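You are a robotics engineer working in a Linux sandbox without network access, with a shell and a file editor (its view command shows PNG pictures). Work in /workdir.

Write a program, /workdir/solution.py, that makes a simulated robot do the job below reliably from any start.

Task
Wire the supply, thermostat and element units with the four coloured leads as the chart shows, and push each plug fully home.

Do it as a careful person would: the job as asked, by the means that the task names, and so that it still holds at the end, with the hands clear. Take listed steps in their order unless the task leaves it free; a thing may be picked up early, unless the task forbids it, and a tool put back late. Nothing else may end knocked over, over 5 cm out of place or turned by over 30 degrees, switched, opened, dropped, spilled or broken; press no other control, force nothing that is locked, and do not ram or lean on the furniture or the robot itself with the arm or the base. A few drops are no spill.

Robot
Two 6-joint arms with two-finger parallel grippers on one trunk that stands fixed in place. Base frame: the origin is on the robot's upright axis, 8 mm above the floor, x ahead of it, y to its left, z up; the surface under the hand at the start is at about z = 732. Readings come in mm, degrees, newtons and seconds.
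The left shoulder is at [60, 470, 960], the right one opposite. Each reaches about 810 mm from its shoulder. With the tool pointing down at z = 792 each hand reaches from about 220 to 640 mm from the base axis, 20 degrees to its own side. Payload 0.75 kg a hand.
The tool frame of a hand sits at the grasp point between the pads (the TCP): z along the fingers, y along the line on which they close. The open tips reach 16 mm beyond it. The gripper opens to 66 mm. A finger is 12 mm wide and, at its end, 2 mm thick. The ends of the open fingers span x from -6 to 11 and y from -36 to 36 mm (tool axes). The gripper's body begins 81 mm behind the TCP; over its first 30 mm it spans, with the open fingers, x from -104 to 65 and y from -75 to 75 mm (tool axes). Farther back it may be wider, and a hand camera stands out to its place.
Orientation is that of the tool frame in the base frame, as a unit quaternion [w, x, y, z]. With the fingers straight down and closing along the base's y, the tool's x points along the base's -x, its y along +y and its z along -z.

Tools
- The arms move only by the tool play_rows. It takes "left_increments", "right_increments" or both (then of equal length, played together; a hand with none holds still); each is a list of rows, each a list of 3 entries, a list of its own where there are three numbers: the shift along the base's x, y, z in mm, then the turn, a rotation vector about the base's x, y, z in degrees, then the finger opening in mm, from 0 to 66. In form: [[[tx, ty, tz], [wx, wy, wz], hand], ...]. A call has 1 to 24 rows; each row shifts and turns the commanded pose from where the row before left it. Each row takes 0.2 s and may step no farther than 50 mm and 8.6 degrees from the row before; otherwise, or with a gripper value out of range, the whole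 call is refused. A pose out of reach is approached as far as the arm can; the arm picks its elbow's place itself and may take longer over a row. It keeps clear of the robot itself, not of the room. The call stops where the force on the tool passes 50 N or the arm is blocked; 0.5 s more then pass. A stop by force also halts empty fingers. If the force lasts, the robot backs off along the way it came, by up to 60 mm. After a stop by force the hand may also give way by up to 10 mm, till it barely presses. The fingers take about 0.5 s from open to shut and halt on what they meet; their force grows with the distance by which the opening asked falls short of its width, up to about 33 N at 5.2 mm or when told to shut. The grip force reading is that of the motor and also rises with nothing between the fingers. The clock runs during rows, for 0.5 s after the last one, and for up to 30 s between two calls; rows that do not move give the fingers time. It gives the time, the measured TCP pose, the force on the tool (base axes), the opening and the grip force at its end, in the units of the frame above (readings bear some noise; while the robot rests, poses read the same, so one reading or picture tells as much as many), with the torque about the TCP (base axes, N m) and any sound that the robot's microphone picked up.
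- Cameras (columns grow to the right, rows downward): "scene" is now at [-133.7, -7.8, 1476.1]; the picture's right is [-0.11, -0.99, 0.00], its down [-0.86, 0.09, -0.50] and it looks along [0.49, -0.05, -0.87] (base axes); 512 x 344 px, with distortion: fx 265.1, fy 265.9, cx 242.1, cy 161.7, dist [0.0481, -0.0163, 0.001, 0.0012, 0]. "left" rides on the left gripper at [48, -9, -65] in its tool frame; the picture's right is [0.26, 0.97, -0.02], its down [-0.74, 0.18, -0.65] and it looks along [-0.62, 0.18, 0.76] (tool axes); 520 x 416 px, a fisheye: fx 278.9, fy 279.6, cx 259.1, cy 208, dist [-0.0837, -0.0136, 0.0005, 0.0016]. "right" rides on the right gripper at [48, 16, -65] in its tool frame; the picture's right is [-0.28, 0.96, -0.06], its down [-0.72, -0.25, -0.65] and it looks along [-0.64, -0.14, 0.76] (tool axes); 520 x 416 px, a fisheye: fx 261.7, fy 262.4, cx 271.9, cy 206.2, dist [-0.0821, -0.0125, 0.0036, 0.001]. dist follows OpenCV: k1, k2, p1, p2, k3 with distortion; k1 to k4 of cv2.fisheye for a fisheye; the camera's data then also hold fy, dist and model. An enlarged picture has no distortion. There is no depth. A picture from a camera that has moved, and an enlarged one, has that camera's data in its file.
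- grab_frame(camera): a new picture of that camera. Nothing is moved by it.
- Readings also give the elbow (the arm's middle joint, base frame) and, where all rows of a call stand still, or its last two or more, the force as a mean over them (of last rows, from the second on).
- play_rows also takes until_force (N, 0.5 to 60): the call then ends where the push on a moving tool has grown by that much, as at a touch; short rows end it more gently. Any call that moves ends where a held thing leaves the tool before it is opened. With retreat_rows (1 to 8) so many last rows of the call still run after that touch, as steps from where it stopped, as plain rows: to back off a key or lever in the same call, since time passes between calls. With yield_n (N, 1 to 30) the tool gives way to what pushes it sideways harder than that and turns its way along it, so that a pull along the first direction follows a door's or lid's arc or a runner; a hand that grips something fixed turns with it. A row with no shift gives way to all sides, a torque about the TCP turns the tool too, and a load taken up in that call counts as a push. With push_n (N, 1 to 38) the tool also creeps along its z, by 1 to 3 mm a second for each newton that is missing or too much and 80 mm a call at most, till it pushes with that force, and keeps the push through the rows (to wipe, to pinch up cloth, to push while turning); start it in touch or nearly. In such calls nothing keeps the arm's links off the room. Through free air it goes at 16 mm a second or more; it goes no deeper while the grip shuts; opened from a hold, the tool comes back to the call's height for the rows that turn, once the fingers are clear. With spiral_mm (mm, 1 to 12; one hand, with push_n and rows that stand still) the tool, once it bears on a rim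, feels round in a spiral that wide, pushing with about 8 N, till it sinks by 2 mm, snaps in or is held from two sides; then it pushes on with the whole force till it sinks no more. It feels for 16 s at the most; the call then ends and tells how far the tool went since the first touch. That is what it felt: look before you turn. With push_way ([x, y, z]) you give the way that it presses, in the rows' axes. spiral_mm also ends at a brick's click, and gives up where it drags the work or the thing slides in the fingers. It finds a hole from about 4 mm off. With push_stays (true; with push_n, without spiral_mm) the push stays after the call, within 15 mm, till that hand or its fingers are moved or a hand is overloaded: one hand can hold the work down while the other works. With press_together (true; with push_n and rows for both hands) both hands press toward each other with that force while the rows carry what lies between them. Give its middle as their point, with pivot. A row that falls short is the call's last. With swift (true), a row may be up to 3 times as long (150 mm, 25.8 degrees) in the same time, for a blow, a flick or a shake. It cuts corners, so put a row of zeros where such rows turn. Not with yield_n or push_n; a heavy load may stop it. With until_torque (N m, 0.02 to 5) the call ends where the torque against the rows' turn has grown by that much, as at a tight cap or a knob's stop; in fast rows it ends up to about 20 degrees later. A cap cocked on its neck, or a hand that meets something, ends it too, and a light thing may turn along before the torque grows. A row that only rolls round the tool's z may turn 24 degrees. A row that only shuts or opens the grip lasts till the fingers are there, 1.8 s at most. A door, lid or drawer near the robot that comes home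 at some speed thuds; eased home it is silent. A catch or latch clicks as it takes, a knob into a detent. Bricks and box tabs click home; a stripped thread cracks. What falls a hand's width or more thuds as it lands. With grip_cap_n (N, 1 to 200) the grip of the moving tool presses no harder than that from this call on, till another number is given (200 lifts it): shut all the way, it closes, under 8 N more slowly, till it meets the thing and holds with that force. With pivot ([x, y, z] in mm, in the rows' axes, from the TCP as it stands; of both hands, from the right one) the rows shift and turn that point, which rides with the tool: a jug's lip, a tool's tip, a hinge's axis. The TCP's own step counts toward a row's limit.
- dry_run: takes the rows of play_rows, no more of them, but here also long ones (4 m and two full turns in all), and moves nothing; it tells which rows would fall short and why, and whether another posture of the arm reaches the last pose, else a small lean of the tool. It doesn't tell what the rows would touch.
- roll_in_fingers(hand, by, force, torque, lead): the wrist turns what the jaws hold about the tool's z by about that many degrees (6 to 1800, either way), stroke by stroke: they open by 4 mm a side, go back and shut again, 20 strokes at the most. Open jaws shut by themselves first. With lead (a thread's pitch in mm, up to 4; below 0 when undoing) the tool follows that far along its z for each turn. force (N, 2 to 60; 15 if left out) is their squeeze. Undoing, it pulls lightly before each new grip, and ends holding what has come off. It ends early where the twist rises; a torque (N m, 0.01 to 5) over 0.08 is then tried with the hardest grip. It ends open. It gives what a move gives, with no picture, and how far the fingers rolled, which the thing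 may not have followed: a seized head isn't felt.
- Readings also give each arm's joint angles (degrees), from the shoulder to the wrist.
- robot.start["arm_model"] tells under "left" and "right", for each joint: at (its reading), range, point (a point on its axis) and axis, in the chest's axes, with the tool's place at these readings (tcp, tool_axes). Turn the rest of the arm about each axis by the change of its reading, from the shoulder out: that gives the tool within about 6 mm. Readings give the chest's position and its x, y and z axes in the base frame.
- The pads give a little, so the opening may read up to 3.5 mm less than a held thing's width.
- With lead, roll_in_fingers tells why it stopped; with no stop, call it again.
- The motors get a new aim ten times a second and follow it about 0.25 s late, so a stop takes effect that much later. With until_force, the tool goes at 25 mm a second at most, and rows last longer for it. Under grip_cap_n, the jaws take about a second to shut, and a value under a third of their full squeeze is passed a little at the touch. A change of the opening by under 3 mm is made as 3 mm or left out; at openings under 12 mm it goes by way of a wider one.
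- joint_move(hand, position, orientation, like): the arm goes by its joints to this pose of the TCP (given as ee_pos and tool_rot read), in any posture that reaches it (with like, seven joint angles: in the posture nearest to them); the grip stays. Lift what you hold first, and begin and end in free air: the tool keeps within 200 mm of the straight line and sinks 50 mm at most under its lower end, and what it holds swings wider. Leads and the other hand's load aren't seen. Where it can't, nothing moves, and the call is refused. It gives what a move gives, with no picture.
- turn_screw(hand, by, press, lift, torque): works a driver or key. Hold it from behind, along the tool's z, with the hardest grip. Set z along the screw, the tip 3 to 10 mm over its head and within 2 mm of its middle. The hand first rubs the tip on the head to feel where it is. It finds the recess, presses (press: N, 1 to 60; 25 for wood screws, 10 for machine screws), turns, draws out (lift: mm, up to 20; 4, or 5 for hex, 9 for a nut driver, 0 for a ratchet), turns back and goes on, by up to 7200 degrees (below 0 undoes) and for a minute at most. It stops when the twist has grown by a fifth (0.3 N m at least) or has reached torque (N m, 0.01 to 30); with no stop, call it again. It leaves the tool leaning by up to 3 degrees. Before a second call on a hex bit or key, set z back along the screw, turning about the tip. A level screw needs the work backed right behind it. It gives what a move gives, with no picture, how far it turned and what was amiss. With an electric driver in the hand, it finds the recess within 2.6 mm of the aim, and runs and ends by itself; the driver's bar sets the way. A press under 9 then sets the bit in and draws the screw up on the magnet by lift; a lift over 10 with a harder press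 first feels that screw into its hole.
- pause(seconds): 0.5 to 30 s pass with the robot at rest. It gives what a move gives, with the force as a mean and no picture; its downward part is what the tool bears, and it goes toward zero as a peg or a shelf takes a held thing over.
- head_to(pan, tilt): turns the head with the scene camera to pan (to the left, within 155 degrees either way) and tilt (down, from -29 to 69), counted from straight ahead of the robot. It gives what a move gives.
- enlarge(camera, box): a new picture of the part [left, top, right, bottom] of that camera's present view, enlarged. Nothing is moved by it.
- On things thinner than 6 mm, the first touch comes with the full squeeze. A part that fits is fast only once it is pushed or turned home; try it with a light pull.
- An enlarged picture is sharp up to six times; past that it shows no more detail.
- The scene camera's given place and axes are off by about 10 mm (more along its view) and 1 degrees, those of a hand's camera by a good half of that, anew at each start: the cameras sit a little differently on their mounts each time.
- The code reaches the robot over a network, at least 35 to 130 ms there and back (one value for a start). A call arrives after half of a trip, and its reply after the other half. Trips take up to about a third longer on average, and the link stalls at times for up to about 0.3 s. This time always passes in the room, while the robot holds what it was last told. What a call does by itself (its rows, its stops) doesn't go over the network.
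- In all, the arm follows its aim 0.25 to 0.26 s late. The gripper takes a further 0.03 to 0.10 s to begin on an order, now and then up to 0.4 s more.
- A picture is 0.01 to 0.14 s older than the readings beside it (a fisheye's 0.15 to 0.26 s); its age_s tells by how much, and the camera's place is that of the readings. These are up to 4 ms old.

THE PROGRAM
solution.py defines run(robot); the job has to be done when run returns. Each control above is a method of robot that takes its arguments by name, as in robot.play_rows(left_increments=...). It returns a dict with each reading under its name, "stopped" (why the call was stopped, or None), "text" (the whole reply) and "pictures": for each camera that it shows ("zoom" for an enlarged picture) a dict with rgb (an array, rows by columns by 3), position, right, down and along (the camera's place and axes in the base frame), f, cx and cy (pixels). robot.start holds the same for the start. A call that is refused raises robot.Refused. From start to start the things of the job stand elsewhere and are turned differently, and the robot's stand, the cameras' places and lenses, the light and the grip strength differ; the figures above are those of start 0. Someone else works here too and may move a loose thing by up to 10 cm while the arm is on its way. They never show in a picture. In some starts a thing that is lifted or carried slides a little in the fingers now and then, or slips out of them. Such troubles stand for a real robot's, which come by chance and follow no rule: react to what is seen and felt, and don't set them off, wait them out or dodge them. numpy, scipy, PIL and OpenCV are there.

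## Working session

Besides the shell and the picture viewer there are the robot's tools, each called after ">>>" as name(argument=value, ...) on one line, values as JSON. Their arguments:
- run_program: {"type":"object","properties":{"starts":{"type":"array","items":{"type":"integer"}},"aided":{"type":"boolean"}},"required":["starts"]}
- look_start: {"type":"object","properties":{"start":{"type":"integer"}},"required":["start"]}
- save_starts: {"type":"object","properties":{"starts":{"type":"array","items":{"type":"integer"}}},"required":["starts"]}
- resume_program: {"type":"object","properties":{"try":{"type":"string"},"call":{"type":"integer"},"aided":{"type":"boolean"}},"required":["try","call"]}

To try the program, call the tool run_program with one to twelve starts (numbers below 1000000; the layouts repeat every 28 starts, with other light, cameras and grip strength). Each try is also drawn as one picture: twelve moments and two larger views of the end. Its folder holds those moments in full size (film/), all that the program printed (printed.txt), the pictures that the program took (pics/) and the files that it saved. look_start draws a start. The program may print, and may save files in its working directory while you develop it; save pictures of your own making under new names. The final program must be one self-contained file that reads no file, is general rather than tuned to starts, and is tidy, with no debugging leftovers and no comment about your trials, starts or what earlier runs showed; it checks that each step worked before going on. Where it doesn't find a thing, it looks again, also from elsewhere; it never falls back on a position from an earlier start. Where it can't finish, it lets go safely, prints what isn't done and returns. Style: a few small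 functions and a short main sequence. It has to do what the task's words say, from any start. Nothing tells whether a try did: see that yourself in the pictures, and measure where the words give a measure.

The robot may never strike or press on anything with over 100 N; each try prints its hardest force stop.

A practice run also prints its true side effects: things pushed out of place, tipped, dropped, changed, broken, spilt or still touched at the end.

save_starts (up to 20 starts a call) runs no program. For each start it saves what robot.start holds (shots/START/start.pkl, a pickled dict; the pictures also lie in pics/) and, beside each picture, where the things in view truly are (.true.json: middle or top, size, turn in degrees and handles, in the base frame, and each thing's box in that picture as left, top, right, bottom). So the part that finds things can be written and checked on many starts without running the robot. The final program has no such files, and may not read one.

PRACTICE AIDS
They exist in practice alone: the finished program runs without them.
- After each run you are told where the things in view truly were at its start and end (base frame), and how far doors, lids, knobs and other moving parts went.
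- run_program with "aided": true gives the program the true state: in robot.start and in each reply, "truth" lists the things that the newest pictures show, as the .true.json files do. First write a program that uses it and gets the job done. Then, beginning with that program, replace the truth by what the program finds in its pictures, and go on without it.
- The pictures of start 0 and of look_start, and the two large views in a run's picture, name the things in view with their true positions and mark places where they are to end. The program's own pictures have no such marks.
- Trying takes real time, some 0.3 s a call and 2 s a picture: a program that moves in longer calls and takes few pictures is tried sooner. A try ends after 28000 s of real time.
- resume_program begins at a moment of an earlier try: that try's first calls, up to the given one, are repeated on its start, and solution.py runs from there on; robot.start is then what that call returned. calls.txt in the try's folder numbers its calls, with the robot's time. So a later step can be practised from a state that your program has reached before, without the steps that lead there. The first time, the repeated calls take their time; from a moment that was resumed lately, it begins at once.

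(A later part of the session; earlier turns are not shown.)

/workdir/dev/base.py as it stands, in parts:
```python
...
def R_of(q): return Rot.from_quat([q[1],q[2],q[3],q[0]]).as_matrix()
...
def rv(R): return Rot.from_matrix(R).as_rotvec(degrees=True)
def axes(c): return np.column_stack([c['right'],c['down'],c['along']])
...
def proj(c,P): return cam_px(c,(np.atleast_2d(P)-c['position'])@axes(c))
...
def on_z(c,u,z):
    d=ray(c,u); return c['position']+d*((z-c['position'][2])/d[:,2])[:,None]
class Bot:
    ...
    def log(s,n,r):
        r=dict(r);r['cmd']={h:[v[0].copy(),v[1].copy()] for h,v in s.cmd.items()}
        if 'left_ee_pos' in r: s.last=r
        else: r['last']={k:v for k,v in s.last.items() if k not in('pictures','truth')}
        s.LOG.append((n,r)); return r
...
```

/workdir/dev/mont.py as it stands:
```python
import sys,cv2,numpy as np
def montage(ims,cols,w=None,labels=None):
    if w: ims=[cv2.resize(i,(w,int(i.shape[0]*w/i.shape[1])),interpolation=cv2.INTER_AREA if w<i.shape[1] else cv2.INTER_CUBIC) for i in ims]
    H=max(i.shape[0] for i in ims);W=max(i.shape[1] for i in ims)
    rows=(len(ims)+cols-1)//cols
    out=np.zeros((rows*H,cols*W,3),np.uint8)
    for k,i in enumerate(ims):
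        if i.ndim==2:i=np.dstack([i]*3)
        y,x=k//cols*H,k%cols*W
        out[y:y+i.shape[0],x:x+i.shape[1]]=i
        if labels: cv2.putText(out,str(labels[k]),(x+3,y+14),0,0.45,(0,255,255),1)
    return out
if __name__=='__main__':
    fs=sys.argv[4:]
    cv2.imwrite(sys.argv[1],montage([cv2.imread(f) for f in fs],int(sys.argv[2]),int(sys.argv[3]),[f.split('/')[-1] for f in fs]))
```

>>> run_program(starts=[5,12,13,14,15,16,17,18,19,20,21,22], aided=true)

```text
start 5: the program ran to its end; ended at 8 s after 22 calls; force stops 0; side effects: none; picture: runs/007_start5/film.png
truly, at the start (base frame, mm): blue lead middle [229.0, 48.0, 735.0]; blue plug middle [298.0, 271.0, 739.0], turned -126.0 degrees; blue plug middle [237.0, -194.0, 739.0], turned 14.0 degrees; red lead middle [324.0, 138.0, 737.0]; red plug middle [361.0, 296.0, 739.0], turned -74.0 degrees; red plug middle [244.0, -6.0, 739.0], turned 162.0 degrees; green lead middle [301.0, -27.0, 735.0]; green plug middle [339.0, 216.0, 739.0], turned 56.0 degrees; green plug middle [263.0, -271.0, 739.0], turned -125.0 degrees; brown lead middle [358.0, 17.0, 735.0]; brown plug middle [445.0, 186.0, 739.0], turned 176.0 degrees; brown plug middle [308.0, -167.0, 739.0], turned -90.0 degrees
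truly, at the end (base frame, mm): blue lead middle [229.0, 48.0, 735.0]; blue plug middle [298.0, 271.0, 739.0], turned -126.0 degrees; blue plug middle [237.0, -194.0, 739.0], turned 14.0 degrees; red lead middle [324.0, 138.0, 737.0]; red plug middle [361.0, 296.0, 739.0], turned -74.0 degrees; red plug middle [244.0, -6.0, 739.0], turned 162.0 degrees; green lead middle [301.0, -27.0, 735.0]; green plug middle [339.0, 216.0, 739.0], turned 56.0 degrees; green plug middle [263.0, -271.0, 739.0], turned -125.0 degrees; brown lead middle [358.0, 17.0, 735.0]; brown plug middle [445.0, 186.0, 739.0], turned 176.0 degrees; brown plug middle [308.0, -167.0, 739.0], turned -90.0 degrees; wiring chart middle [750.0, -13.0, 873.0], turned -89.0 degrees

start 12: the program ran to its end; ended at 9 s after 22 calls; force stops 0; side effects: none; picture: runs/007_start12/film.png
truly, at the start (base frame, mm): blue lead middle [313.0, -99.0, 750.0]; blue plug middle [286.0, 138.0, 754.0], turned -38.0 degrees; blue plug middle [306.0, -330.0, 754.0], turned -40.0 degrees; red lead middle [314.0, -65.0, 752.0]; red plug middle [336.0, 100.0, 754.0], turned 67.0 degrees; red plug middle [277.0, -226.0, 754.0], turned -134.0 degrees; green lead middle [356.0, -54.0, 750.0]; green plug middle [384.0, 187.0, 754.0], turned -6.0 degrees; green plug middle [351.0, -298.0, 754.0], turned -85.0 degrees; brown lead middle [390.0, -23.0, 750.0]; brown plug middle [408.0, 170.0, 754.0], turned -13.0 degrees; brown plug middle [432.0, -210.0, 754.0], turned -129.0 degrees; wiring chart middle [747.0, -60.0, 889.0], turned -94.0 degrees
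truly, at the end (base frame, mm): blue lead middle [313.0, -99.0, 750.0]; blue plug middle [286.0, 138.0, 754.0], turned -38.0 degrees; blue plug middle [306.0, -330.0, 754.0], turned -40.0 degrees; red lead middle [314.0, -65.0, 752.0]; red plug middle [336.0, 100.0, 754.0], turned 67.0 degrees; red plug middle [277.0, -226.0, 754.0], turned -134.0 degrees; green lead middle [356.0, -54.0, 750.0]; green plug middle [384.0, 187.0, 754.0], turned -6.0 degrees; green plug middle [351.0, -298.0, 754.0], turned -85.0 degrees; brown lead middle [390.0, -23.0, 750.0]; brown plug middle [408.0, 170.0, 754.0], turned -13.0 degrees; brown plug middle [432.0, -210.0, 754.0], turned -129.0 degrees; wiring chart middle [747.0, -60.0, 889.0], turned -94.0 degrees

start 13: the program ran to its end; ended at 9 s after 22 calls; force stops 0; side effects: none; picture: runs/007_start13/film.png
truly, at the start (base frame, mm): blue lead middle [298.0, -8.0, 746.0]; blue plug middle [232.0, 198.0, 750.0], turned -101.0 degrees; blue plug middle [233.0, -233.0, 750.0], turned -127.0 degrees; red lead middle [460.0, 35.0, 749.0]; red plug middle [504.0, 189.0, 750.0], turned 178.0 degrees; red plug middle [395.0, -92.0, 752.0], turned -44.0 degrees; green lead middle [364.0, 52.0, 746.0]; green plug middle [358.0, 297.0, 750.0], turned -21.0 degrees; green plug middle [369.0, -193.0, 750.0], turned -87.0 degrees; brown lead middle [477.0, -56.0, 747.0]; brown plug middle [401.0, 118.0, 750.0], turned -103.0 degrees; brown plug middle [483.0, -242.0, 750.0], turned -33.0 degrees
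truly, at the end (base frame, mm): blue lead middle [298.0, -8.0, 746.0]; blue plug middle [232.0, 198.0, 750.0], turned -101.0 degrees; blue plug middle [233.0, -233.0, 750.0], turned -127.0 degrees; red lead middle [460.0, 35.0, 749.0]; red plug middle [504.0, 189.0, 750.0], turned 178.0 degrees; red plug middle [395.0, -92.0, 752.0], turned -44.0 degrees; green lead middle [364.0, 52.0, 746.0]; green plug middle [358.0, 297.0, 750.0], turned -21.0 degrees; green plug middle [369.0, -193.0, 750.0], turned -87.0 degrees; brown lead middle [477.0, -56.0, 747.0]; brown plug middle [401.0, 118.0, 750.0], turned -103.0 degrees; brown plug middle [483.0, -242.0, 750.0], turned -33.0 degrees; wiring chart middle [737.0, 36.0, 880.0], turned -91.0 degrees

start 14: the program ran to its end; ended at 8 s after 22 calls; force stops 0; side effects: none; picture: runs/007_start14/film.png
truly, at the start (base frame, mm): blue lead middle [278.0, -1.0, 735.0]; blue plug middle [260.0, 237.0, 738.0], turned -73.0 degrees; blue plug middle [252.0, -227.0, 738.0], turned -66.0 degrees; red lead middle [311.0, 1.0, 736.0]; red plug middle [299.0, 163.0, 738.0], turned -66.0 degrees; red plug middle [268.0, -151.0, 739.0], turned -123.0 degrees; green lead middle [445.0, -51.0, 735.0]; green plug middle [375.0, 155.0, 738.0], turned -98.0 degrees; green plug middle [501.0, -264.0, 738.0], turned -45.0 degrees; brown lead middle [430.0, 74.0, 735.0]; brown plug middle [399.0, 256.0, 738.0], turned -119.0 degrees; brown plug middle [404.0, -116.0, 738.0], turned -55.0 degrees; wiring chart middle [712.0, 93.0, 859.0], turned -80.0 degrees
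truly, at the end (base frame, mm): blue lead middle [278.0, -1.0, 735.0]; blue plug middle [260.0, 237.0, 738.0], turned -73.0 degrees; blue plug middle [252.0, -227.0, 738.0], turned -66.0 degrees; red lead middle [311.0, 1.0, 736.0]; red plug middle [299.0, 163.0, 738.0], turned -66.0 degrees; red plug middle [268.0, -151.0, 739.0], turned -123.0 degrees; green lead middle [445.0, -51.0, 735.0]; green plug middle [375.0, 155.0, 738.0], turned -98.0 degrees; green plug middle [501.0, -264.0, 738.0], turned -45.0 degrees; brown lead middle [430.0, 74.0, 735.0]; brown plug middle [399.0, 256.0, 738.0], turned -119.0 degrees; brown plug middle [404.0, -116.0, 738.0], turned -55.0 degrees; wiring chart middle [712.0, 93.0, 859.0], turned -80.0 degrees

start 15: the program ran to its end; ended at 8 s after 22 calls; force stops 0; side effects: none; picture: runs/007_start15/film.png
truly, at the start (base frame, mm): blue lead middle [269.0, 46.0, 747.0]; blue plug middle [229.0, 279.0, 751.0], turned -37.0 degrees; blue plug middle [204.0, -173.0, 751.0], turned -88.0 degrees; red lead middle [362.0, 97.0, 747.0]; red plug middle [320.0, 250.0, 751.0], turned -97.0 degrees; red plug middle [317.0, -55.0, 751.0], turned -131.0 degrees; green lead middle [411.0, 50.0, 747.0]; green plug middle [443.0, 285.0, 751.0], turned -58.0 degrees; green plug middle [416.0, -193.0, 751.0], turned -87.0 degrees; brown lead middle [465.0, 7.0, 747.0]; brown plug middle [456.0, 180.0, 751.0], turned -72.0 degrees; brown plug middle [436.0, -147.0, 751.0], turned -65.0 degrees; wiring chart middle [705.0, 12.0, 883.0], turned -89.0 degrees
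truly, at the end (base frame, mm): blue lead middle [269.0, 46.0, 747.0]; blue plug middle [229.0, 279.0, 751.0], turned -37.0 degrees; blue plug middle [204.0, -173.0, 751.0], turned -88.0 degrees; red lead middle [362.0, 97.0, 747.0]; red plug middle [320.0, 250.0, 751.0], turned -97.0 degrees; red plug middle [317.0, -55.0, 751.0], turned -131.0 degrees; green lead middle [411.0, 50.0, 747.0]; green plug middle [443.0, 285.0, 751.0], turned -58.0 degrees; green plug middle [416.0, -193.0, 751.0], turned -87.0 degrees; brown lead middle [465.0, 7.0, 747.0]; brown plug middle [456.0, 180.0, 751.0], turned -72.0 degrees; brown plug middle [436.0, -147.0, 751.0], turned -65.0 degrees; wiring chart middle [705.0, 12.0, 883.0], turned -89.0 degrees

start 16: the program ran to its end; ended at 8 s after 22 calls; force stops 0; side effects: none; picture: runs/007_start16/film.png
truly, at the start (base frame, mm): blue lead middle [253.0, 46.0, 736.0]; blue plug middle [288.0, 257.0, 740.0], turned 21.0 degrees; blue plug middle [221.0, -176.0, 740.0], turned -140.0 degrees; red lead middle [337.0, 13.0, 736.0]; red plug middle [340.0, 179.0, 740.0], turned 156.0 degrees; red plug middle [331.0, -152.0, 740.0], turned 161.0 degrees; green lead middle [399.0, -34.0, 736.0]; green plug middle [377.0, 193.0, 740.0], turned -118.0 degrees; green plug middle [412.0, -264.0, 740.0], turned 65.0 degrees; brown lead middle [454.0, -85.0, 736.0]; brown plug middle [475.0, 109.0, 740.0], turned 4.0 degrees; brown plug middle [436.0, -278.0, 740.0], turned -91.0 degrees
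truly, at the end (base frame, mm): blue lead middle [253.0, 46.0, 736.0]; blue plug middle [288.0, 257.0, 740.0], turned 21.0 degrees; blue plug middle [221.0, -176.0, 740.0], turned -140.0 degrees; red lead middle [337.0, 13.0, 736.0]; red plug middle [340.0, 179.0, 740.0], turned 156.0 degrees; red plug middle [331.0, -152.0, 740.0], turned 161.0 degrees; green lead middle [399.0, -34.0, 736.0]; green plug middle [377.0, 193.0, 740.0], turned -118.0 degrees; green plug middle [412.0, -264.0, 740.0], turned 65.0 degrees; brown lead middle [454.0, -85.0, 736.0]; brown plug middle [475.0, 109.0, 740.0], turned 4.0 degrees; brown plug middle [436.0, -278.0, 740.0], turned -91.0 degrees; wiring chart middle [745.0, -21.0, 865.0], turned -102.0 degrees

start 17: the program ran to its end; ended at 9 s after 22 calls; force stops 0; side effects: none; picture: runs/007_start17/film.png
truly, at the start (base frame, mm): blue lead middle [299.0, -49.0, 748.0]; blue plug middle [262.0, 165.0, 752.0], turned -111.0 degrees; blue plug middle [319.0, -254.0, 752.0], turned 1.0 degrees; red lead middle [344.0, 5.0, 748.0]; red plug middle [335.0, 168.0, 752.0], turned -57.0 degrees; red plug middle [318.0, -157.0, 752.0], turned -88.0 degrees; green lead middle [454.0, -32.0, 748.0]; green plug middle [437.0, 205.0, 752.0], turned -63.0 degrees; green plug middle [506.0, -269.0, 752.0], turned -63.0 degrees; brown lead middle [474.0, -166.0, 749.0]; brown plug middle [511.0, 13.0, 752.0], turned -127.0 degrees; brown plug middle [438.0, -346.0, 752.0], turned -126.0 degrees
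truly, at the end (base frame, mm): blue lead middle [299.0, -49.0, 748.0]; blue plug middle [262.0, 165.0, 752.0], turned -111.0 degrees; blue plug middle [319.0, -254.0, 752.0], turned 1.0 degrees; red lead middle [344.0, 5.0, 748.0]; red plug middle [335.0, 168.0, 752.0], turned -57.0 degrees; red plug middle [318.0, -157.0, 752.0], turned -88.0 degrees; green lead middle [454.0, -32.0, 748.0]; green plug middle [437.0, 205.0, 752.0], turned -63.0 degrees; green plug middle [506.0, -269.0, 752.0], turned -63.0 degrees; brown lead middle [474.0, -166.0, 749.0]; brown plug middle [511.0, 13.0, 752.0], turned -127.0 degrees; brown plug middle [438.0, -346.0, 752.0], turned -126.0 degrees

start 18: the program ran to its end; ended at 9 s after 22 calls; force stops 0; side effects: none; picture: runs/007_start18/film.png
truly, at the start (base frame, mm): blue lead middle [235.0, -61.0, 739.0]; blue plug middle [194.0, 169.0, 743.0], turned 69.0 degrees; blue plug middle [261.0, -289.0, 743.0], turned -26.0 degrees; red lead middle [340.0, 51.0, 741.0]; red plug middle [348.0, 214.0, 743.0], turned 113.0 degrees; red plug middle [293.0, -103.0, 743.0], turned -107.0 degrees; green lead middle [307.0, 50.0, 739.0]; green plug middle [252.0, 289.0, 743.0], turned -14.0 degrees; green plug middle [362.0, -189.0, 743.0], turned 107.0 degrees; brown lead middle [443.0, 44.0, 739.0]; brown plug middle [378.0, 211.0, 743.0], turned -93.0 degrees; brown plug middle [381.0, -124.0, 743.0], turned -75.0 degrees
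truly, at the end (base frame, mm): blue lead middle [235.0, -61.0, 739.0]; blue plug middle [194.0, 169.0, 743.0], turned 69.0 degrees; blue plug middle [261.0, -289.0, 743.0], turned -26.0 degrees; red lead middle [340.0, 51.0, 741.0]; red plug middle [348.0, 214.0, 743.0], turned 113.0 degrees; red plug middle [293.0, -103.0, 743.0], turned -107.0 degrees; green lead middle [307.0, 50.0, 739.0]; green plug middle [252.0, 289.0, 743.0], turned -14.0 degrees; green plug middle [362.0, -189.0, 743.0], turned 107.0 degrees; brown lead middle [443.0, 44.0, 739.0]; brown plug middle [378.0, 211.0, 743.0], turned -93.0 degrees; brown plug middle [381.0, -124.0, 743.0], turned -75.0 degrees; wiring chart middle [740.0, 29.0, 860.0], turned -85.0 degrees

start 19: the program ran to its end; ended at 9 s after 22 calls; force stops 0; side effects: none; picture: runs/007_start19/film.png
truly, at the start (base frame, mm): blue lead middle [251.0, -7.0, 738.0]; blue plug middle [333.0, 207.0, 742.0], turned -94.0 degrees; blue plug middle [300.0, -225.0, 742.0], turned -84.0 degrees; red lead middle [429.0, 61.0, 739.0]; red plug middle [363.0, 194.0, 742.0], turned 40.0 degrees; red plug middle [359.0, -49.0, 742.0], turned 139.0 degrees; green lead middle [493.0, -17.0, 738.0]; green plug middle [516.0, 225.0, 742.0], turned -109.0 degrees; green plug middle [447.0, -254.0, 742.0], turned 35.0 degrees; brown lead middle [453.0, 53.0, 738.0]; brown plug middle [420.0, 227.0, 742.0], turned 9.0 degrees; brown plug middle [403.0, -132.0, 742.0], turned 162.0 degrees
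truly, at the end (base frame, mm): blue lead middle [251.0, -7.0, 738.0]; blue plug middle [333.0, 207.0, 742.0], turned -94.0 degrees; blue plug middle [300.0, -225.0, 742.0], turned -84.0 degrees; red lead middle [429.0, 61.0, 739.0]; red plug middle [363.0, 194.0, 742.0], turned 40.0 degrees; red plug middle [359.0, -49.0, 742.0], turned 139.0 degrees; green lead middle [493.0, -17.0, 738.0]; green plug middle [516.0, 225.0, 742.0], turned -109.0 degrees; green plug middle [447.0, -254.0, 742.0], turned 35.0 degrees; brown lead middle [453.0, 53.0, 738.0]; brown plug middle [420.0, 227.0, 742.0], turned 9.0 degrees; brown plug middle [403.0, -132.0, 742.0], turned 162.0 degrees; wiring chart middle [771.0, -84.0, 868.0], turned -92.0 degrees

start 20: the program ran to its end; ended at 9 s after 22 calls; force stops 0; side effects: none; picture: runs/007_start20/film.png
truly, at the start (base frame, mm): blue lead middle [228.0, -16.0, 742.0]; blue plug middle [282.0, 212.0, 746.0], turned -51.0 degrees; blue plug middle [260.0, -254.0, 746.0], turned -154.0 degrees; red lead middle [414.0, 108.0, 743.0]; red plug middle [442.0, 249.0, 746.0], turned -81.0 degrees; red plug middle [426.0, -52.0, 746.0], turned -114.0 degrees; green lead middle [405.0, 7.0, 743.0]; green plug middle [339.0, 213.0, 746.0], turned -33.0 degrees; green plug middle [369.0, -233.0, 746.0], turned 32.0 degrees; brown lead middle [438.0, -25.0, 746.0]; brown plug middle [463.0, 160.0, 746.0], turned -105.0 degrees; brown plug middle [448.0, -221.0, 746.0], turned -22.0 degrees
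truly, at the end (base frame, mm): blue lead middle [228.0, -16.0, 742.0]; blue plug middle [282.0, 212.0, 746.0], turned -51.0 degrees; blue plug middle [260.0, -254.0, 746.0], turned -154.0 degrees; red lead middle [414.0, 108.0, 743.0]; red plug middle [442.0, 249.0, 746.0], turned -81.0 degrees; red plug middle [426.0, -52.0, 746.0], turned -114.0 degrees; green lead middle [405.0, 7.0, 743.0]; green plug middle [339.0, 213.0, 746.0], turned -33.0 degrees; green plug middle [369.0, -233.0, 746.0], turned 32.0 degrees; brown lead middle [438.0, -25.0, 746.0]; brown plug middle [463.0, 160.0, 746.0], turned -105.0 degrees; brown plug middle [448.0, -221.0, 746.0], turned -22.0 degrees

start 21: the program ran to its end; ended at 8 s after 22 calls; force stops 0; side effects: none; picture: runs/007_start21/film.png
truly, at the start (base frame, mm): blue lead middle [257.0, -90.0, 740.0]; blue plug middle [277.0, 151.0, 744.0], turned -61.0 degrees; blue plug middle [183.0, -313.0, 744.0], turned 21.0 degrees; red lead middle [350.0, -129.0, 743.0]; red plug middle [410.0, 21.0, 744.0], turned -44.0 degrees; red plug middle [270.0, -265.0, 744.0], turned -170.0 degrees; green lead middle [458.0, -50.0, 740.0]; green plug middle [480.0, 193.0, 744.0], turned 29.0 degrees; green plug middle [431.0, -290.0, 744.0], turned -143.0 degrees; brown lead middle [356.0, 7.0, 740.0]; brown plug middle [378.0, 199.0, 744.0], turned -72.0 degrees; brown plug middle [361.0, -188.0, 744.0], turned 110.0 degrees; wiring chart middle [718.0, -12.0, 860.0], turned -92.0 degrees
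truly, at the end (base frame, mm): blue lead middle [257.0, -90.0, 740.0]; blue plug middle [277.0, 151.0, 744.0], turned -61.0 degrees; blue plug middle [183.0, -313.0, 744.0], turned 21.0 degrees; red lead middle [350.0, -129.0, 743.0]; red plug middle [410.0, 21.0, 744.0], turned -44.0 degrees; red plug middle [270.0, -265.0, 744.0], turned -170.0 degrees; green lead middle [458.0, -50.0, 740.0]; green plug middle [480.0, 193.0, 744.0], turned 29.0 degrees; green plug middle [431.0, -290.0, 744.0], turned -143.0 degrees; brown lead middle [356.0, 7.0, 740.0]; brown plug middle [378.0, 199.0, 744.0], turned -72.0 degrees; brown plug middle [361.0, -188.0, 744.0], turned 110.0 degrees; wiring chart middle [718.0, -12.0, 860.0], turned -92.0 degrees

start 22: the program ran to its end; ended at 8 s after 22 calls; force stops 0; side effects: none; picture: runs/007_start22/film.png
truly, at the start (base frame, mm): blue lead middle [320.0, 36.0, 754.0]; blue plug middle [331.0, 256.0, 757.0], turned -58.0 degrees; blue plug middle [285.0, -200.0, 757.0], turned 157.0 degrees; red lead middle [351.0, 50.0, 753.0]; red plug middle [343.0, 210.0, 757.0], turned 36.0 degrees; red plug middle [288.0, -94.0, 757.0], turned 102.0 degrees; green lead middle [417.0, 57.0, 753.0]; green plug middle [419.0, 293.0, 757.0], turned -65.0 degrees; green plug middle [423.0, -173.0, 757.0], turned -70.0 degrees; brown lead middle [337.0, 0.0, 757.0]; brown plug middle [440.0, 124.0, 757.0], turned -167.0 degrees; brown plug middle [382.0, -170.0, 757.0], turned -113.0 degrees
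truly, at the end (base frame, mm): blue lead middle [320.0, 36.0, 754.0]; blue plug middle [331.0, 256.0, 757.0], turned -58.0 degrees; blue plug middle [285.0, -200.0, 757.0], turned 157.0 degrees; red lead middle [351.0, 50.0, 753.0]; red plug middle [343.0, 210.0, 757.0], turned 36.0 degrees; red plug middle [288.0, -94.0, 757.0], turned 102.0 degrees; green lead middle [417.0, 57.0, 753.0]; green plug middle [419.0, 293.0, 757.0], turned -65.0 degrees; green plug middle [423.0, -173.0, 757.0], turned -70.0 degrees; brown lead middle [337.0, 0.0, 757.0]; brown plug middle [440.0, 124.0, 757.0], turned -167.0 degrees; brown plug middle [382.0, -170.0, 757.0], turned -113.0 degrees; wiring chart middle [747.0, 117.0, 888.0], turned -94.0 degrees
```

>>> run_program(starts=[23,24,25,26,27], aided=true)

```text
start 23: the program ran to its end; ended at 10 s after 22 calls; force stops 0; side effects: none; picture: runs/008_start23/film.png
truly, at the start (base frame, mm): blue lead middle [319.0, 51.0, 747.0]; blue plug middle [280.0, 264.0, 751.0], turned -61.0 degrees; blue plug middle [290.0, -156.0, 751.0], turned -79.0 degrees; red lead middle [452.0, 20.0, 750.0]; red plug middle [415.0, 169.0, 751.0], turned -107.0 degrees; red plug middle [486.0, -132.0, 751.0], turned -6.0 degrees; green lead middle [409.0, 97.0, 747.0]; green plug middle [442.0, 324.0, 751.0], turned -76.0 degrees; green plug middle [398.0, -138.0, 751.0], turned -51.0 degrees; brown lead middle [492.0, 78.0, 747.0]; brown plug middle [498.0, 250.0, 751.0], turned -101.0 degrees; brown plug middle [442.0, -64.0, 751.0], turned -159.0 degrees
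truly, at the end (base frame, mm): blue lead middle [319.0, 51.0, 747.0]; blue plug middle [280.0, 264.0, 751.0], turned -61.0 degrees; blue plug middle [290.0, -156.0, 751.0], turned -79.0 degrees; red lead middle [452.0, 20.0, 750.0]; red plug middle [415.0, 169.0, 751.0], turned -107.0 degrees; red plug middle [486.0, -132.0, 751.0], turned -6.0 degrees; green lead middle [409.0, 97.0, 747.0]; green plug middle [442.0, 324.0, 751.0], turned -76.0 degrees; green plug middle [398.0, -138.0, 751.0], turned -51.0 degrees; brown lead middle [492.0, 78.0, 747.0]; brown plug middle [498.0, 250.0, 751.0], turned -101.0 degrees; brown plug middle [442.0, -64.0, 751.0], turned -159.0 degrees

start 24: the program ran to its end; ended at 8 s after 22 calls; force stops 0; side effects: none; picture: runs/008_start24/film.png
truly, at the start (base frame, mm): blue lead middle [256.0, 130.0, 741.0]; blue plug middle [291.0, 346.0, 745.0], turned -53.0 degrees; blue plug middle [289.0, -99.0, 745.0], turned -41.0 degrees; red lead middle [351.0, 183.0, 743.0]; red plug middle [432.0, 322.0, 745.0], turned -42.0 degrees; red plug middle [308.0, 35.0, 746.0], turned -100.0 degrees; green lead middle [371.0, 50.0, 742.0]; green plug middle [322.0, 281.0, 745.0], turned -87.0 degrees; green plug middle [330.0, -143.0, 745.0], turned -96.0 degrees; brown lead middle [464.0, 132.0, 741.0]; brown plug middle [528.0, 315.0, 745.0], turned -119.0 degrees; brown plug middle [432.0, -59.0, 745.0], turned -119.0 degrees
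truly, at the end (base frame, mm): blue lead middle [256.0, 130.0, 741.0]; blue plug middle [291.0, 346.0, 745.0], turned -53.0 degrees; blue plug middle [289.0, -99.0, 745.0], turned -41.0 degrees; red lead middle [351.0, 183.0, 743.0]; red plug middle [432.0, 322.0, 745.0], turned -42.0 degrees; red plug middle [308.0, 35.0, 746.0], turned -100.0 degrees; green lead middle [371.0, 50.0, 742.0]; green plug middle [322.0, 281.0, 745.0], turned -87.0 degrees; green plug middle [330.0, -143.0, 745.0], turned -96.0 degrees; brown lead middle [464.0, 132.0, 741.0]; brown plug middle [528.0, 315.0, 745.0], turned -119.0 degrees; brown plug middle [432.0, -59.0, 745.0], turned -119.0 degrees

start 25: the program ran to its end; ended at 9 s after 22 calls; force stops 0; side effects: none; picture: runs/008_start25/film.png
truly, at the start (base frame, mm): blue lead middle [260.0, -33.0, 751.0]; blue plug middle [319.0, 196.0, 755.0], turned -113.0 degrees; blue plug middle [321.0, -249.0, 755.0], turned -132.0 degrees; red lead middle [295.0, -168.0, 751.0]; red plug middle [306.0, -2.0, 755.0], turned -91.0 degrees; red plug middle [284.0, -333.0, 755.0], turned -106.0 degrees; green lead middle [395.0, -19.0, 751.0]; green plug middle [449.0, 209.0, 755.0], turned -60.0 degrees; green plug middle [371.0, -257.0, 755.0], turned -84.0 degrees; brown lead middle [366.0, -38.0, 752.0]; brown plug middle [469.0, 108.0, 755.0], turned 162.0 degrees; brown plug middle [352.0, -222.0, 755.0], turned 12.0 degrees
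truly, at the end (base frame, mm): blue lead middle [260.0, -33.0, 751.0]; blue plug middle [319.0, 196.0, 755.0], turned -113.0 degrees; blue plug middle [321.0, -249.0, 755.0], turned -132.0 degrees; red lead middle [295.0, -168.0, 751.0]; red plug middle [306.0, -2.0, 755.0], turned -91.0 degrees; red plug middle [284.0, -333.0, 755.0], turned -106.0 degrees; green lead middle [395.0, -19.0, 751.0]; green plug middle [449.0, 209.0, 755.0], turned -60.0 degrees; green plug middle [371.0, -257.0, 755.0], turned -84.0 degrees; brown lead middle [366.0, -38.0, 752.0]; brown plug middle [469.0, 108.0, 755.0], turned 162.0 degrees; brown plug middle [352.0, -222.0, 755.0], turned 12.0 degrees

start 26: the program ran to its end; ended at 9 s after 22 calls; force stops 0; side effects: none; picture: runs/008_start26/film.png
truly, at the start (base frame, mm): blue lead middle [297.0, 52.0, 738.0]; blue plug middle [303.0, 298.0, 742.0], turned -80.0 degrees; blue plug middle [291.0, -193.0, 742.0], turned -65.0 degrees; red lead middle [272.0, 89.0, 740.0]; red plug middle [242.0, 246.0, 742.0], turned 11.0 degrees; red plug middle [251.0, -69.0, 742.0], turned 169.0 degrees; green lead middle [320.0, -28.0, 738.0]; green plug middle [323.0, 214.0, 742.0], turned -43.0 degrees; green plug middle [397.0, -242.0, 742.0], turned -43.0 degrees; brown lead middle [391.0, -82.0, 738.0]; brown plug middle [472.0, 90.0, 742.0], turned -158.0 degrees; brown plug middle [361.0, -268.0, 742.0], turned -117.0 degrees
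truly, at the end (base frame, mm): blue lead middle [297.0, 52.0, 738.0]; blue plug middle [303.0, 298.0, 742.0], turned -80.0 degrees; blue plug middle [291.0, -193.0, 742.0], turned -65.0 degrees; red lead middle [272.0, 89.0, 740.0]; red plug middle [242.0, 246.0, 742.0], turned 11.0 degrees; red plug middle [251.0, -69.0, 742.0], turned 169.0 degrees; green lead middle [320.0, -28.0, 738.0]; green plug middle [323.0, 214.0, 742.0], turned -43.0 degrees; green plug middle [397.0, -242.0, 742.0], turned -43.0 degrees; brown lead middle [391.0, -82.0, 738.0]; brown plug middle [472.0, 90.0, 742.0], turned -158.0 degrees; brown plug middle [361.0, -268.0, 742.0], turned -117.0 degrees; wiring chart middle [735.0, -48.0, 872.0], turned -89.0 degrees

start 27: the program ran to its end; ended at 10 s after 22 calls; force stops 0; side effects: none; picture: runs/008_start27/film.png
truly, at the start (base frame, mm): blue lead middle [356.0, 33.0, 736.0]; blue plug middle [386.0, 263.0, 740.0], turned -74.0 degrees; blue plug middle [317.0, -198.0, 740.0], turned -83.0 degrees; red lead middle [445.0, 122.0, 737.0]; red plug middle [524.0, 242.0, 740.0], turned -111.0 degrees; red plug middle [463.0, -35.0, 740.0], turned -77.0 degrees; green lead middle [499.0, -6.0, 736.0]; green plug middle [539.0, 224.0, 740.0], turned -79.0 degrees; green plug middle [441.0, -220.0, 740.0], turned -87.0 degrees; brown lead middle [398.0, -45.0, 736.0]; brown plug middle [481.0, 123.0, 740.0], turned -142.0 degrees; brown plug middle [380.0, -215.0, 740.0], turned -40.0 degrees
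truly, at the end (base frame, mm): blue lead middle [356.0, 33.0, 736.0]; blue plug middle [386.0, 263.0, 740.0], turned -74.0 degrees; blue plug middle [317.0, -198.0, 740.0], turned -83.0 degrees; red lead middle [445.0, 122.0, 737.0]; red plug middle [524.0, 242.0, 740.0], turned -111.0 degrees; red plug middle [463.0, -35.0, 740.0], turned -77.0 degrees; green lead middle [499.0, -6.0, 736.0]; green plug middle [539.0, 224.0, 740.0], turned -79.0 degrees; green plug middle [441.0, -220.0, 740.0], turned -87.0 degrees; brown lead middle [398.0, -45.0, 736.0]; brown plug middle [481.0, 123.0, 740.0], turned -142.0 degrees; brown plug middle [380.0, -215.0, 740.0], turned -40.0 degrees
```

```bash
cd /workdir && cat > dev/data.py <<'E'
import pickle,glob,sys,os,numpy as np,cv2
sys.path.insert(0,'/workdir/dev')
from mont import montage
def overview(s):
    for r in('008','007','006'):
        f=f'/workdir/runs/{r}_start{s}/log.pkl'
        if os.path.exists(f): return pickle.load(open(f,'rb'))
def pics(L,tag): return [list(r['pictures'].values())[0] for n,r in L if n==tag]
def bgr(c): return c['rgb'][:,:,::-1].copy()
E
python3 - <<'E'
import sys;sys.path.insert(0,'dev')
from data import *
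ims=[bgr(pics(overview(s),'rig')[0])[20:300,20:490] for s in range(28)]
cv2.imwrite('view/a.png',montage(ims,4,390,list(range(28))))
E
```

```text
(no output)
```

View /workdir/view/a.png

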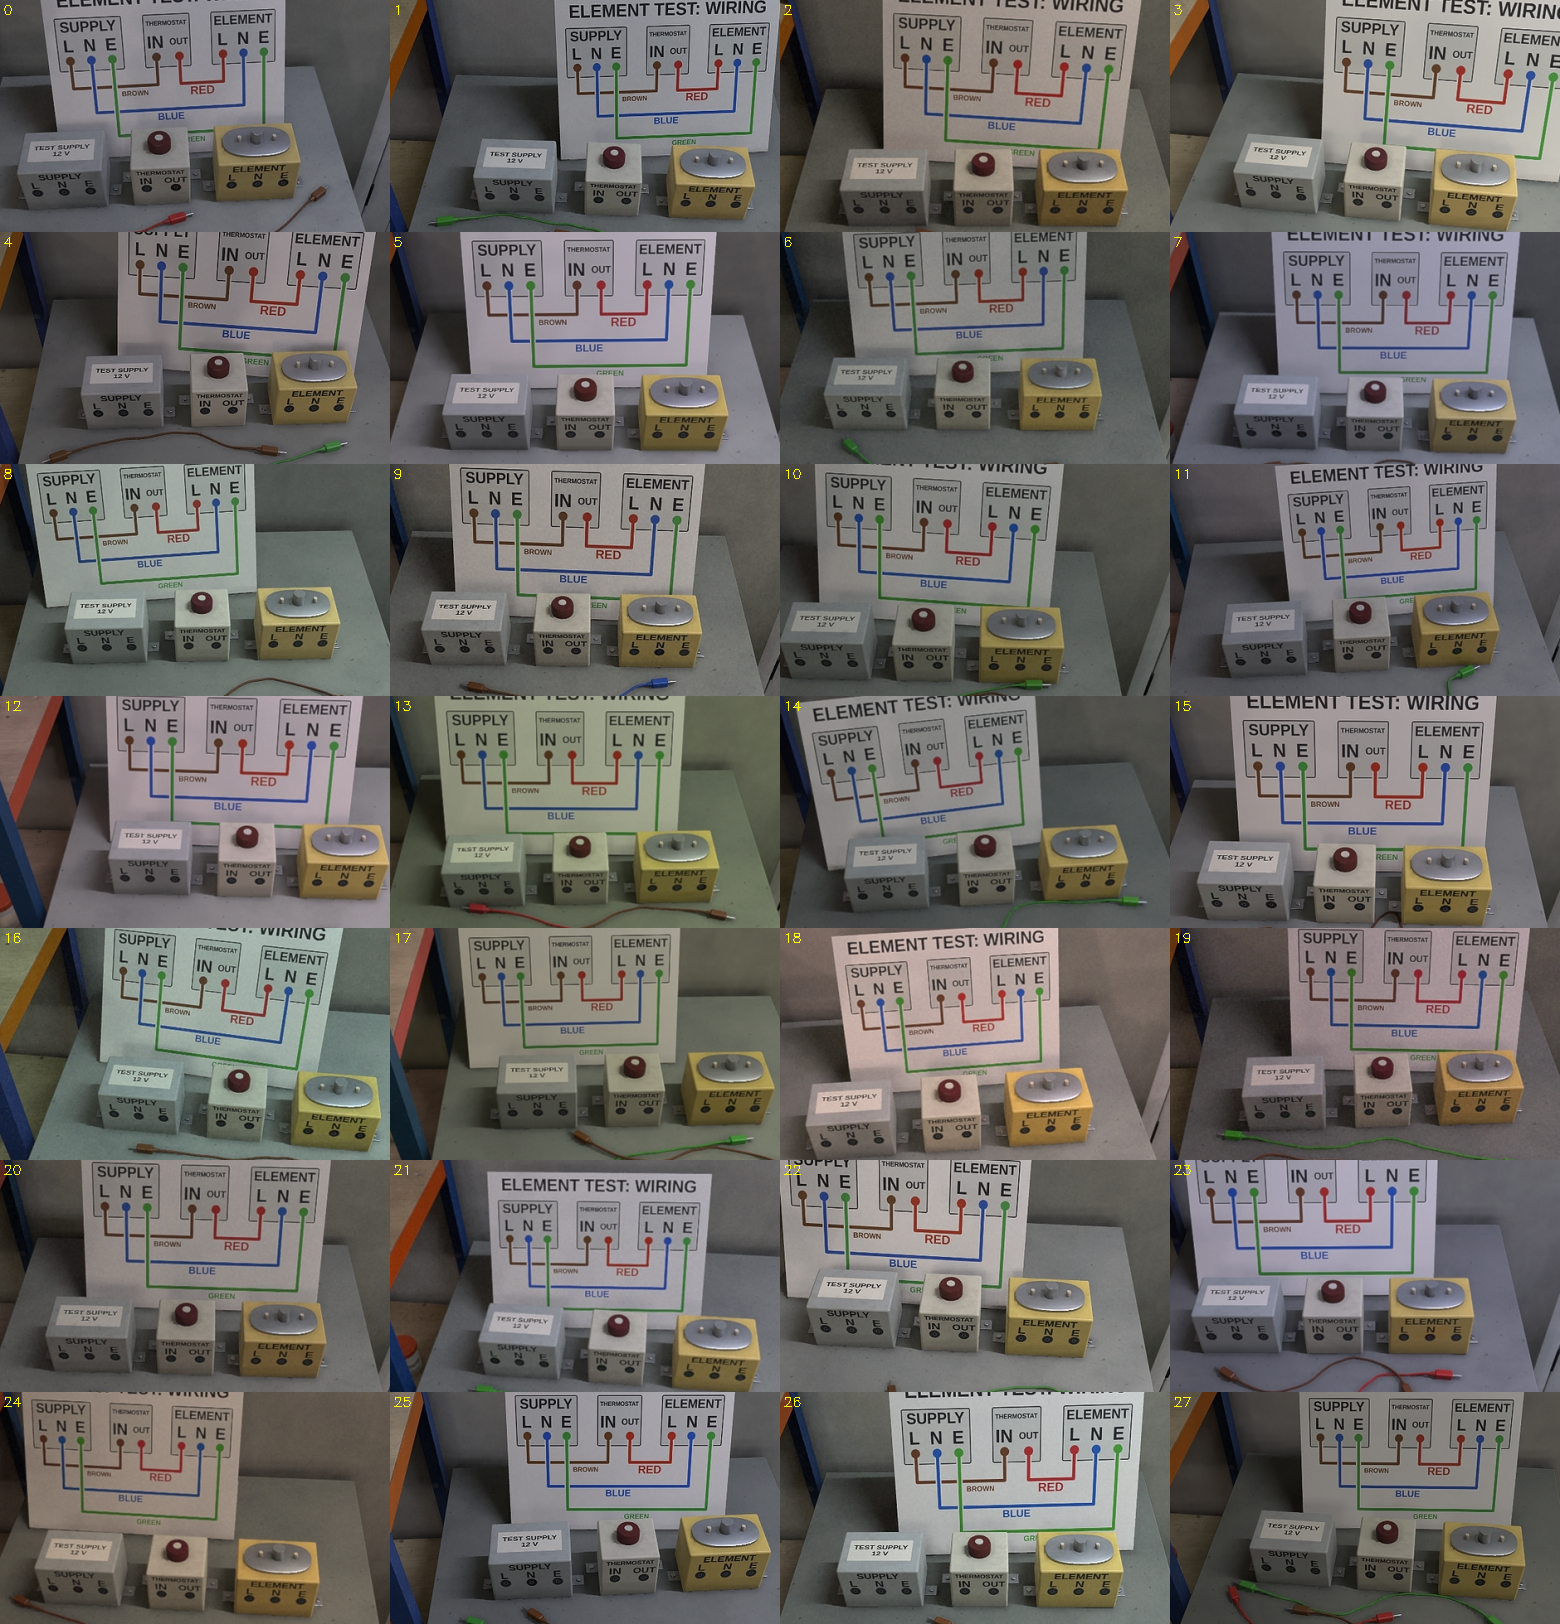

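```bash
cd /workdir
cat > dev/sock.py <<'E'
def sample(c,P,img=None):
    u=proj(c,P.reshape(-1,3)).astype(np.float32).reshape(P.shape[0],-1,2)
    return cv2.remap(c['rgb'] if img is None else img,u[...,0],u[...,1],cv2.INTER_LINEAR)
def gray(c): return cv2.cvtColor(c['rgb'],cv2.COLOR_RGB2GRAY).astype(np.float32)
def face_grid(P,yaw,hw,hh,step):
    s=np.array([np.sin(np.radians(yaw)),-np.cos(np.radians(yaw)),0])
    a,b=np.meshgrid(np.arange(-hw,hw+step/2,step),np.arange(-hh,hh+step/2,step))
    return P+a[...,None]*s+b[...,None]*[0,0,-1.]
DISC=9.5
def discs(c,P,yaw,hw,hh,step=.7):
    G=face_grid(np.array(P,float),yaw,hw,hh,step)
    g=np.log(sample(c,G,gray(c))+8)
    r=np.linalg.norm(np.mgrid[-18:19,-18:19],axis=0)*step
    T=cv2.GaussianBlur(((r>DISC)+.35*(abs(r-2.7)<.7)).astype(np.float32),(0,0),1.2)
    S=cv2.matchTemplate(g,T,cv2.TM_CCOEFF_NORMED)
    C=cv2.matchTemplate(g,(T-T.mean())/((T-T.mean())**2).sum(),cv2.TM_CCORR)
    ij=np.argwhere((S==cv2.dilate(S,np.ones((25,25))))&(S>.6)&(C>.3))
    return [(G[i+18,j+18],S[i,j],C[i,j]) for i,j in ij]
def refine_disc(c,P,yaw,g=None):
    g=np.log(gray(c)+8) if g is None else g
    s=np.array([np.sin(np.radians(yaw)),-np.cos(np.radians(yaw)),0]);B=np.array([s,[0,0,1.]])
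    t=np.linspace(0,2*np.pi,90,endpoint=False);D=np.column_stack([np.cos(t),np.sin(t)])
    for it in range(3):
        rr=np.linspace(.6,1.4,81)*DISC if it==0 else np.linspace(.8,1.2,81)*DISC
        prof=cv2.GaussianBlur(sample(c,P+(D[:,None]*rr[:,None])@B,np.exp(g)),(0,0),3,sigmaY=.8)
        d=np.gradient(prof,axis=1);k=d.argmax(1)
        w=np.clip(d-.6*d.max(1)[:,None],0,None)*(abs(np.arange(81)-k[:,None])<14)+1e-9
        rad=(w*rr).sum(1)/w.sum(1)
        A=np.column_stack([np.ones(90),D,np.cos(2*t),np.sin(2*t)]);W=np.ones(90)
        for _ in range(8):
            x=np.linalg.lstsq(A*W[:,None],rad*W,rcond=None)[0];e=rad-A@x
            W=1/(1+(e/(2.5*np.median(abs(e))+.01))**2)
        P=P+x[1:3]@B
        P=c['position']+(P-c['position'])*DISC/x[0]
    return P,np.median(abs(e)),x[3:]
E
cat > dev/t1.py <<'E'
import sys;sys.path.insert(0,'dev')
from data import *
from base import *
exec(open('dev/sock.py').read())
for s in range(28):
    L=overview(s);c=pics(L,'rig')[0]
    tz=[t for t in L[0][1]['truth'] if 'plug' in t['name']][0]
    D=sorted(discs(c,[550,0,780],0,340,110),key=lambda d:-d[1])
    U=sorted(D[:8],key=lambda d:-d[0][1])
    P=on_z(c,proj(c,[d[0] for d in U]),tz['foot_top_z'][0]+45)
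    print(s,np.array([d[1] for d in D[6:10]]),np.round(P[[0,3,4,7],:2]).tolist(),np.linalg.norm(np.diff(P,axis=0),axis=1).round(1),tz['size'][2])
E
python3 dev/t1.py
```

```text
0 [0.92 0.91 0.64 0.61] [[512.0, 270.0], [523.0, 86.0], [526.0, 37.0], [537.0, -147.0]] [44.  44.5 95.4 49.6 95.1 44.8 44.4] 46.0
1 [0.9  0.88 0.69 0.68] [[496.0, 161.0], [488.0, -18.0], [486.0, -64.0], [478.0, -242.0]] [41.6 40.8 97.2 45.6 97.  40.3 41.2] 43.0
2 [0.97 0.97 0.74 0.66] [[474.0, 197.0], [474.0, 15.0], [474.0, -34.0], [473.0, -216.0]] [43.4 44.  94.3 48.4 94.2 44.2 43.9] 45.0
3 [0.91 0.67 0.66 0.61] [[500.0, 194.0], [480.0, 17.0], [474.0, -29.0], [458.0, -164.0]] [ 42.2  41.8  94.1  47.   94.  108.5  99.2] 45.0
4 [0.86 0.84 0.63 0.63] [[532.0, 169.0], [539.0, -13.0], [541.0, -61.0], [547.0, -243.0]] [42.6 42.9 96.8 47.7 96.6 42.9 42.9] 44.0
5 [0.96 0.96 0.73 0.73] [[496.0, 212.0], [495.0, 27.0], [495.0, -21.0], [493.0, -206.0]] [43.8 43.9 97.1 48.8 96.8 44.2 43.4] 45.0
6 [0.88 0.86 0.65 0.65] [[524.0, 229.0], [523.0, 48.0], [523.0, 2.0], [522.0, -180.0]] [41.7 41.2 98.2 46.3 98.  41.6 42.1] 43.0
7 [0.94 0.94 0.77 0.71] [[487.0, 192.0], [483.0, 12.0], [482.0, -35.0], [476.0, -214.0]] [41.5 42.1 96.7 46.5 96.9 41.6 41.3] 44.0
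8 [0.88 0.87 0.72 0.7 ] [[533.0, 197.0], [538.0, 15.0], [540.0, -33.0], [544.0, -216.0]] [42.  42.2 98.  47.5 98.4 42.6 42.5] 43.0
9 [0.89 0.88 0.72 0.68] [[520.0, 251.0], [517.0, 66.0], [516.0, 19.0], [513.0, -164.0]] [43.  43.1 99.  47.3 98.8 41.6 42.1] 43.0
10 [0.97 0.96 0.73 0.67] [[495.0, 296.0], [490.0, 114.0], [488.0, 66.0], [484.0, -114.0]] [44.1 44.2 93.1 48.5 92.7 43.6 43.4] 46.0
11 [0.89 0.86 0.72 0.65] [[501.0, 213.0], [513.0, 32.0], [517.0, -15.0], [530.0, -196.0]] [42.7 42.6 95.4 47.2 96.5 41.8 42.9] 44.0
12 [0.91 0.89 0.71 0.69] [[527.0, 122.0], [521.0, -58.0], [519.0, -105.0], [513.0, -287.0]] [42.1 42.6 95.3 47.3 96.6 42.8 43. ] 44.0
13 [0.92 0.89 0.77 0.75] [[497.0, 213.0], [502.0, 34.0], [503.0, -13.0], [508.0, -192.0]] [41.6 41.3 96.9 46.2 97.5 41.5 41. ] 43.0
14 [0.9  0.89 0.71 0.65] [[497.0, 193.0], [511.0, 8.0], [515.0, -39.0], [529.0, -226.0]] [ 41.9  42.3 101.2  47.3 101.4  43.5  42.4] 43.0
15 [0.62 0.61 0.61 0.61] [[470.0, 243.0], [466.0, 155.0], [478.0, 95.0], [560.0, -132.0]] [ 33.2  51.9  44.1  61.2  36.5  48.9 175. ] 46.0
16 [0.88 0.87 0.67 0.61] [[528.0, 143.0], [506.0, -39.0], [501.0, -86.0], [480.0, -268.0]] [42.3 43.  98.  47.3 98.4 42.4 43. ] 44.0
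17 [0.9  0.89 0.73 0.66] [[520.0, 127.0], [525.0, -56.0], [527.0, -103.0], [532.0, -283.0]] [42.7 42.9 96.9 47.4 96.7 41.9 42. ] 44.0
18 [0.68 0.65 0.63 0.62] [[494.0, 241.0], [480.0, 19.0], [489.0, -77.0], [497.0, -161.0]] [83.7 95.4 47.4 96.2 35.6 42.  42.2] 44.0
19 [0.88 0.88 0.75 0.68] [[523.0, 184.0], [531.0, -2.0], [533.0, -50.0], [541.0, -236.0]] [ 42.7  42.9 100.8  47.8 100.1  43.2  42.5] 43.0
20 [0.95 0.95 0.74 0.71] [[500.0, 222.0], [494.0, 43.0], [492.0, -4.0], [486.0, -182.0]] [42.6 43.  93.  47.5 92.9 42.4 42.7] 45.0
21 [0.7  0.68 0.64 0.62] [[491.0, 156.0], [483.0, 74.0], [475.0, -22.0], [556.0, -221.0]] [ 31.6  48.   41.2  96.5  46.3  64.8 114. ] 43.0
22 [0.91 0.9  0.69 0.66] [[553.0, 261.0], [541.0, 73.0], [538.0, 23.0], [525.0, -163.0]] [45.3 45.8 97.7 50.  97.1 45.1 44.7] 45.0
23 [0.94 0.93 0.74 0.65] [[541.0, 266.0], [540.0, 83.0], [540.0, 33.0], [538.0, -152.0]] [44.2 44.4 95.2 49.7 95.7 44.8 44.6] 46.0
24 [0.93 0.92 0.75 0.71] [[501.0, 240.0], [488.0, 60.0], [485.0, 12.0], [472.0, -169.0]] [41.9 42.3 97.2 47.2 97.8 42.  42.1] 43.0
25 [0.9  0.88 0.7  0.65] [[506.0, 137.0], [517.0, -45.0], [520.0, -93.0], [530.0, -275.0]] [43.5 42.6 95.6 48.5 96.1 42.8 43.5] 45.0
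26 [0.95 0.94 0.75 0.72] [[496.0, 203.0], [495.0, 20.0], [495.0, -28.0], [494.0, -213.0]] [42.5 42.6 97.1 48.2 98.3 42.9 43.7] 44.0
27 [0.83 0.83 0.67 0.67] [[552.0, 175.0], [535.0, -6.0], [531.0, -54.0], [513.0, -236.0]] [43.1 43.3 95.4 47.8 96.2 43.2 43.3] 45.0
```

```bash
cd /workdir
python3 - <<'E'
import pickle,numpy as np,sys
sys.path.insert(0,'dev')
from base import *
for s in (0,1,2,3):
  d=pickle.load(open(f'shots/{s}/start.pkl','rb'))
  for h in('left','right'):
    m=d['arm_model'][h];P=np.array(m['point']);A=np.array(m['axis']);t=np.array(m['tcp']);T=np.array(m['tool_axes']).T
    for i in range(7):
        if i==2: continue
        R=Rot.from_rotvec(-A[i]*m['at'][i],degrees=True).as_matrix()
        P[i+1:]=(P[i+1:]-P[i])@R.T+P[i];A[i+1:]=A[i+1:]@R.T;t=R@(t-P[i])+P[i];T=R@T
    if s==0: print(h,P.round(1).tolist(),A.round(3).tolist(),T.round(3).tolist())
    print(t,np.array(m['tcp'])+d['chest position']-d[h+'_ee_pos'])
L=pickle.load(open('runs/005_start0/log.pkl','rb'))
for n,r in L:
    if n=='grab' and 'left' in r['pictures']:
        c=r['pictures']['left'];l=r['last'];R=R_of(l['left_tool_rot'])
        print(R.T@(c['position']-l['left_ee_pos']),rv(R.T@axes(c)),c['age_s'],list(r)[:5])
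E
```

```text
left [[60.0, 470.0, -48.1], [60.0, 470.0, -0.0], [60.0, 470.0, -0.0], [119.5, 470.0, 300.0], [119.5, 470.0, 500.0], [119.5, 470.0, 600.0], [119.6, 469.9, 704.7]] [[0.0, 0.0, -1.0], [-0.0, 1.0, 0.0], [0.0, 0.0, 0.0], [-0.0, 1.0, 0.0], [0.0, 0.0, -1.0], [-0.0, 1.0, 0.0], [0.0, 0.0, -1.0]] [[1.0, 0.001, -0.001], [-0.001, 1.0, -0.0], [0.001, 0.0, 1.0]]
[119.47 469.95 799.76] [-0.2  0.1  0. ]
right [[60.0, -470.0, -48.0], [60.0, -470.0, 0.0], [60.0, -470.0, 0.0], [119.5, -470.0, 300.0], [119.6, -470.0, 500.0], [119.5, -470.0, 600.1], [119.5, -469.9, 704.9]] [[0.0, 0.0, 1.0], [0.0, 1.0, 0.0], [0.0, 0.0, 0.0], [0.0, 1.0, 0.0], [-0.0, 0.0, 1.0], [0.0, 1.0, -0.0], [-0.0, 0.0, 1.0]] [[1.0, -0.001, -0.001], [0.001, 1.0, 0.0], [0.001, -0.0, 1.0]]
[ 119.44 -469.91  799.89] [ 0.   0.  -0.1]
[119.43 470.07 799.64] [0.  0.1 0. ]
[ 119.56 -470.05  799.72] [-0.2  0.   0. ]
[119.53 469.92 799.74] [ 0.2 -0.1 -0.1]
[ 119.51 -470.    799.72] [ 0.1 -0.2  0. ]
[119.45 469.92 799.71] [-0.2  0.1  0. ]
[ 119.49 -469.97  799.69] [-0.2  0.1  0.1]
[ 47.17  -8.57 -66.58] [-35.12 -25.36  72.1 ] 0.2 ['stopped', 'text', 'taken', 'truth', 'pictures']
[ 46.98  -9.48 -66.53] [-35.11 -25.22  72.08] 0.197 ['stopped', 'text', 'taken', 'truth', 'pictures']
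[ 46.87  -9.17 -66.54] [-35.01 -25.36  72.13] 0.223 ['stopped', 'text', 'taken', 'truth', 'pictures']
[ 47.02  -9.12 -66.57] [-35.15 -25.35  72.1 ] 0.197 ['stopped', 'text', 'taken', 'truth', 'pictures']
[ 47.06  -9.16 -66.86] [-35.07 -25.31  72.06] 0.224 ['stopped', 'text', 'taken', 'truth', 'pictures']
[ 46.81  -8.91 -66.92] [-35.21 -25.33  72.09] 0.202 ['stopped', 'text', 'taken', 'truth', 'pictures']
[ 47.07  -8.93 -66.74] [-34.98 -25.37  71.93] 0.221 ['stopped', 'text', 'taken', 'truth', 'pictures']
[ 46.61  -9.56 -66.33] [-35.06 -25.34  72.11] 0.226 ['stopped', 'text', 'taken', 'truth', 'pictures']
```

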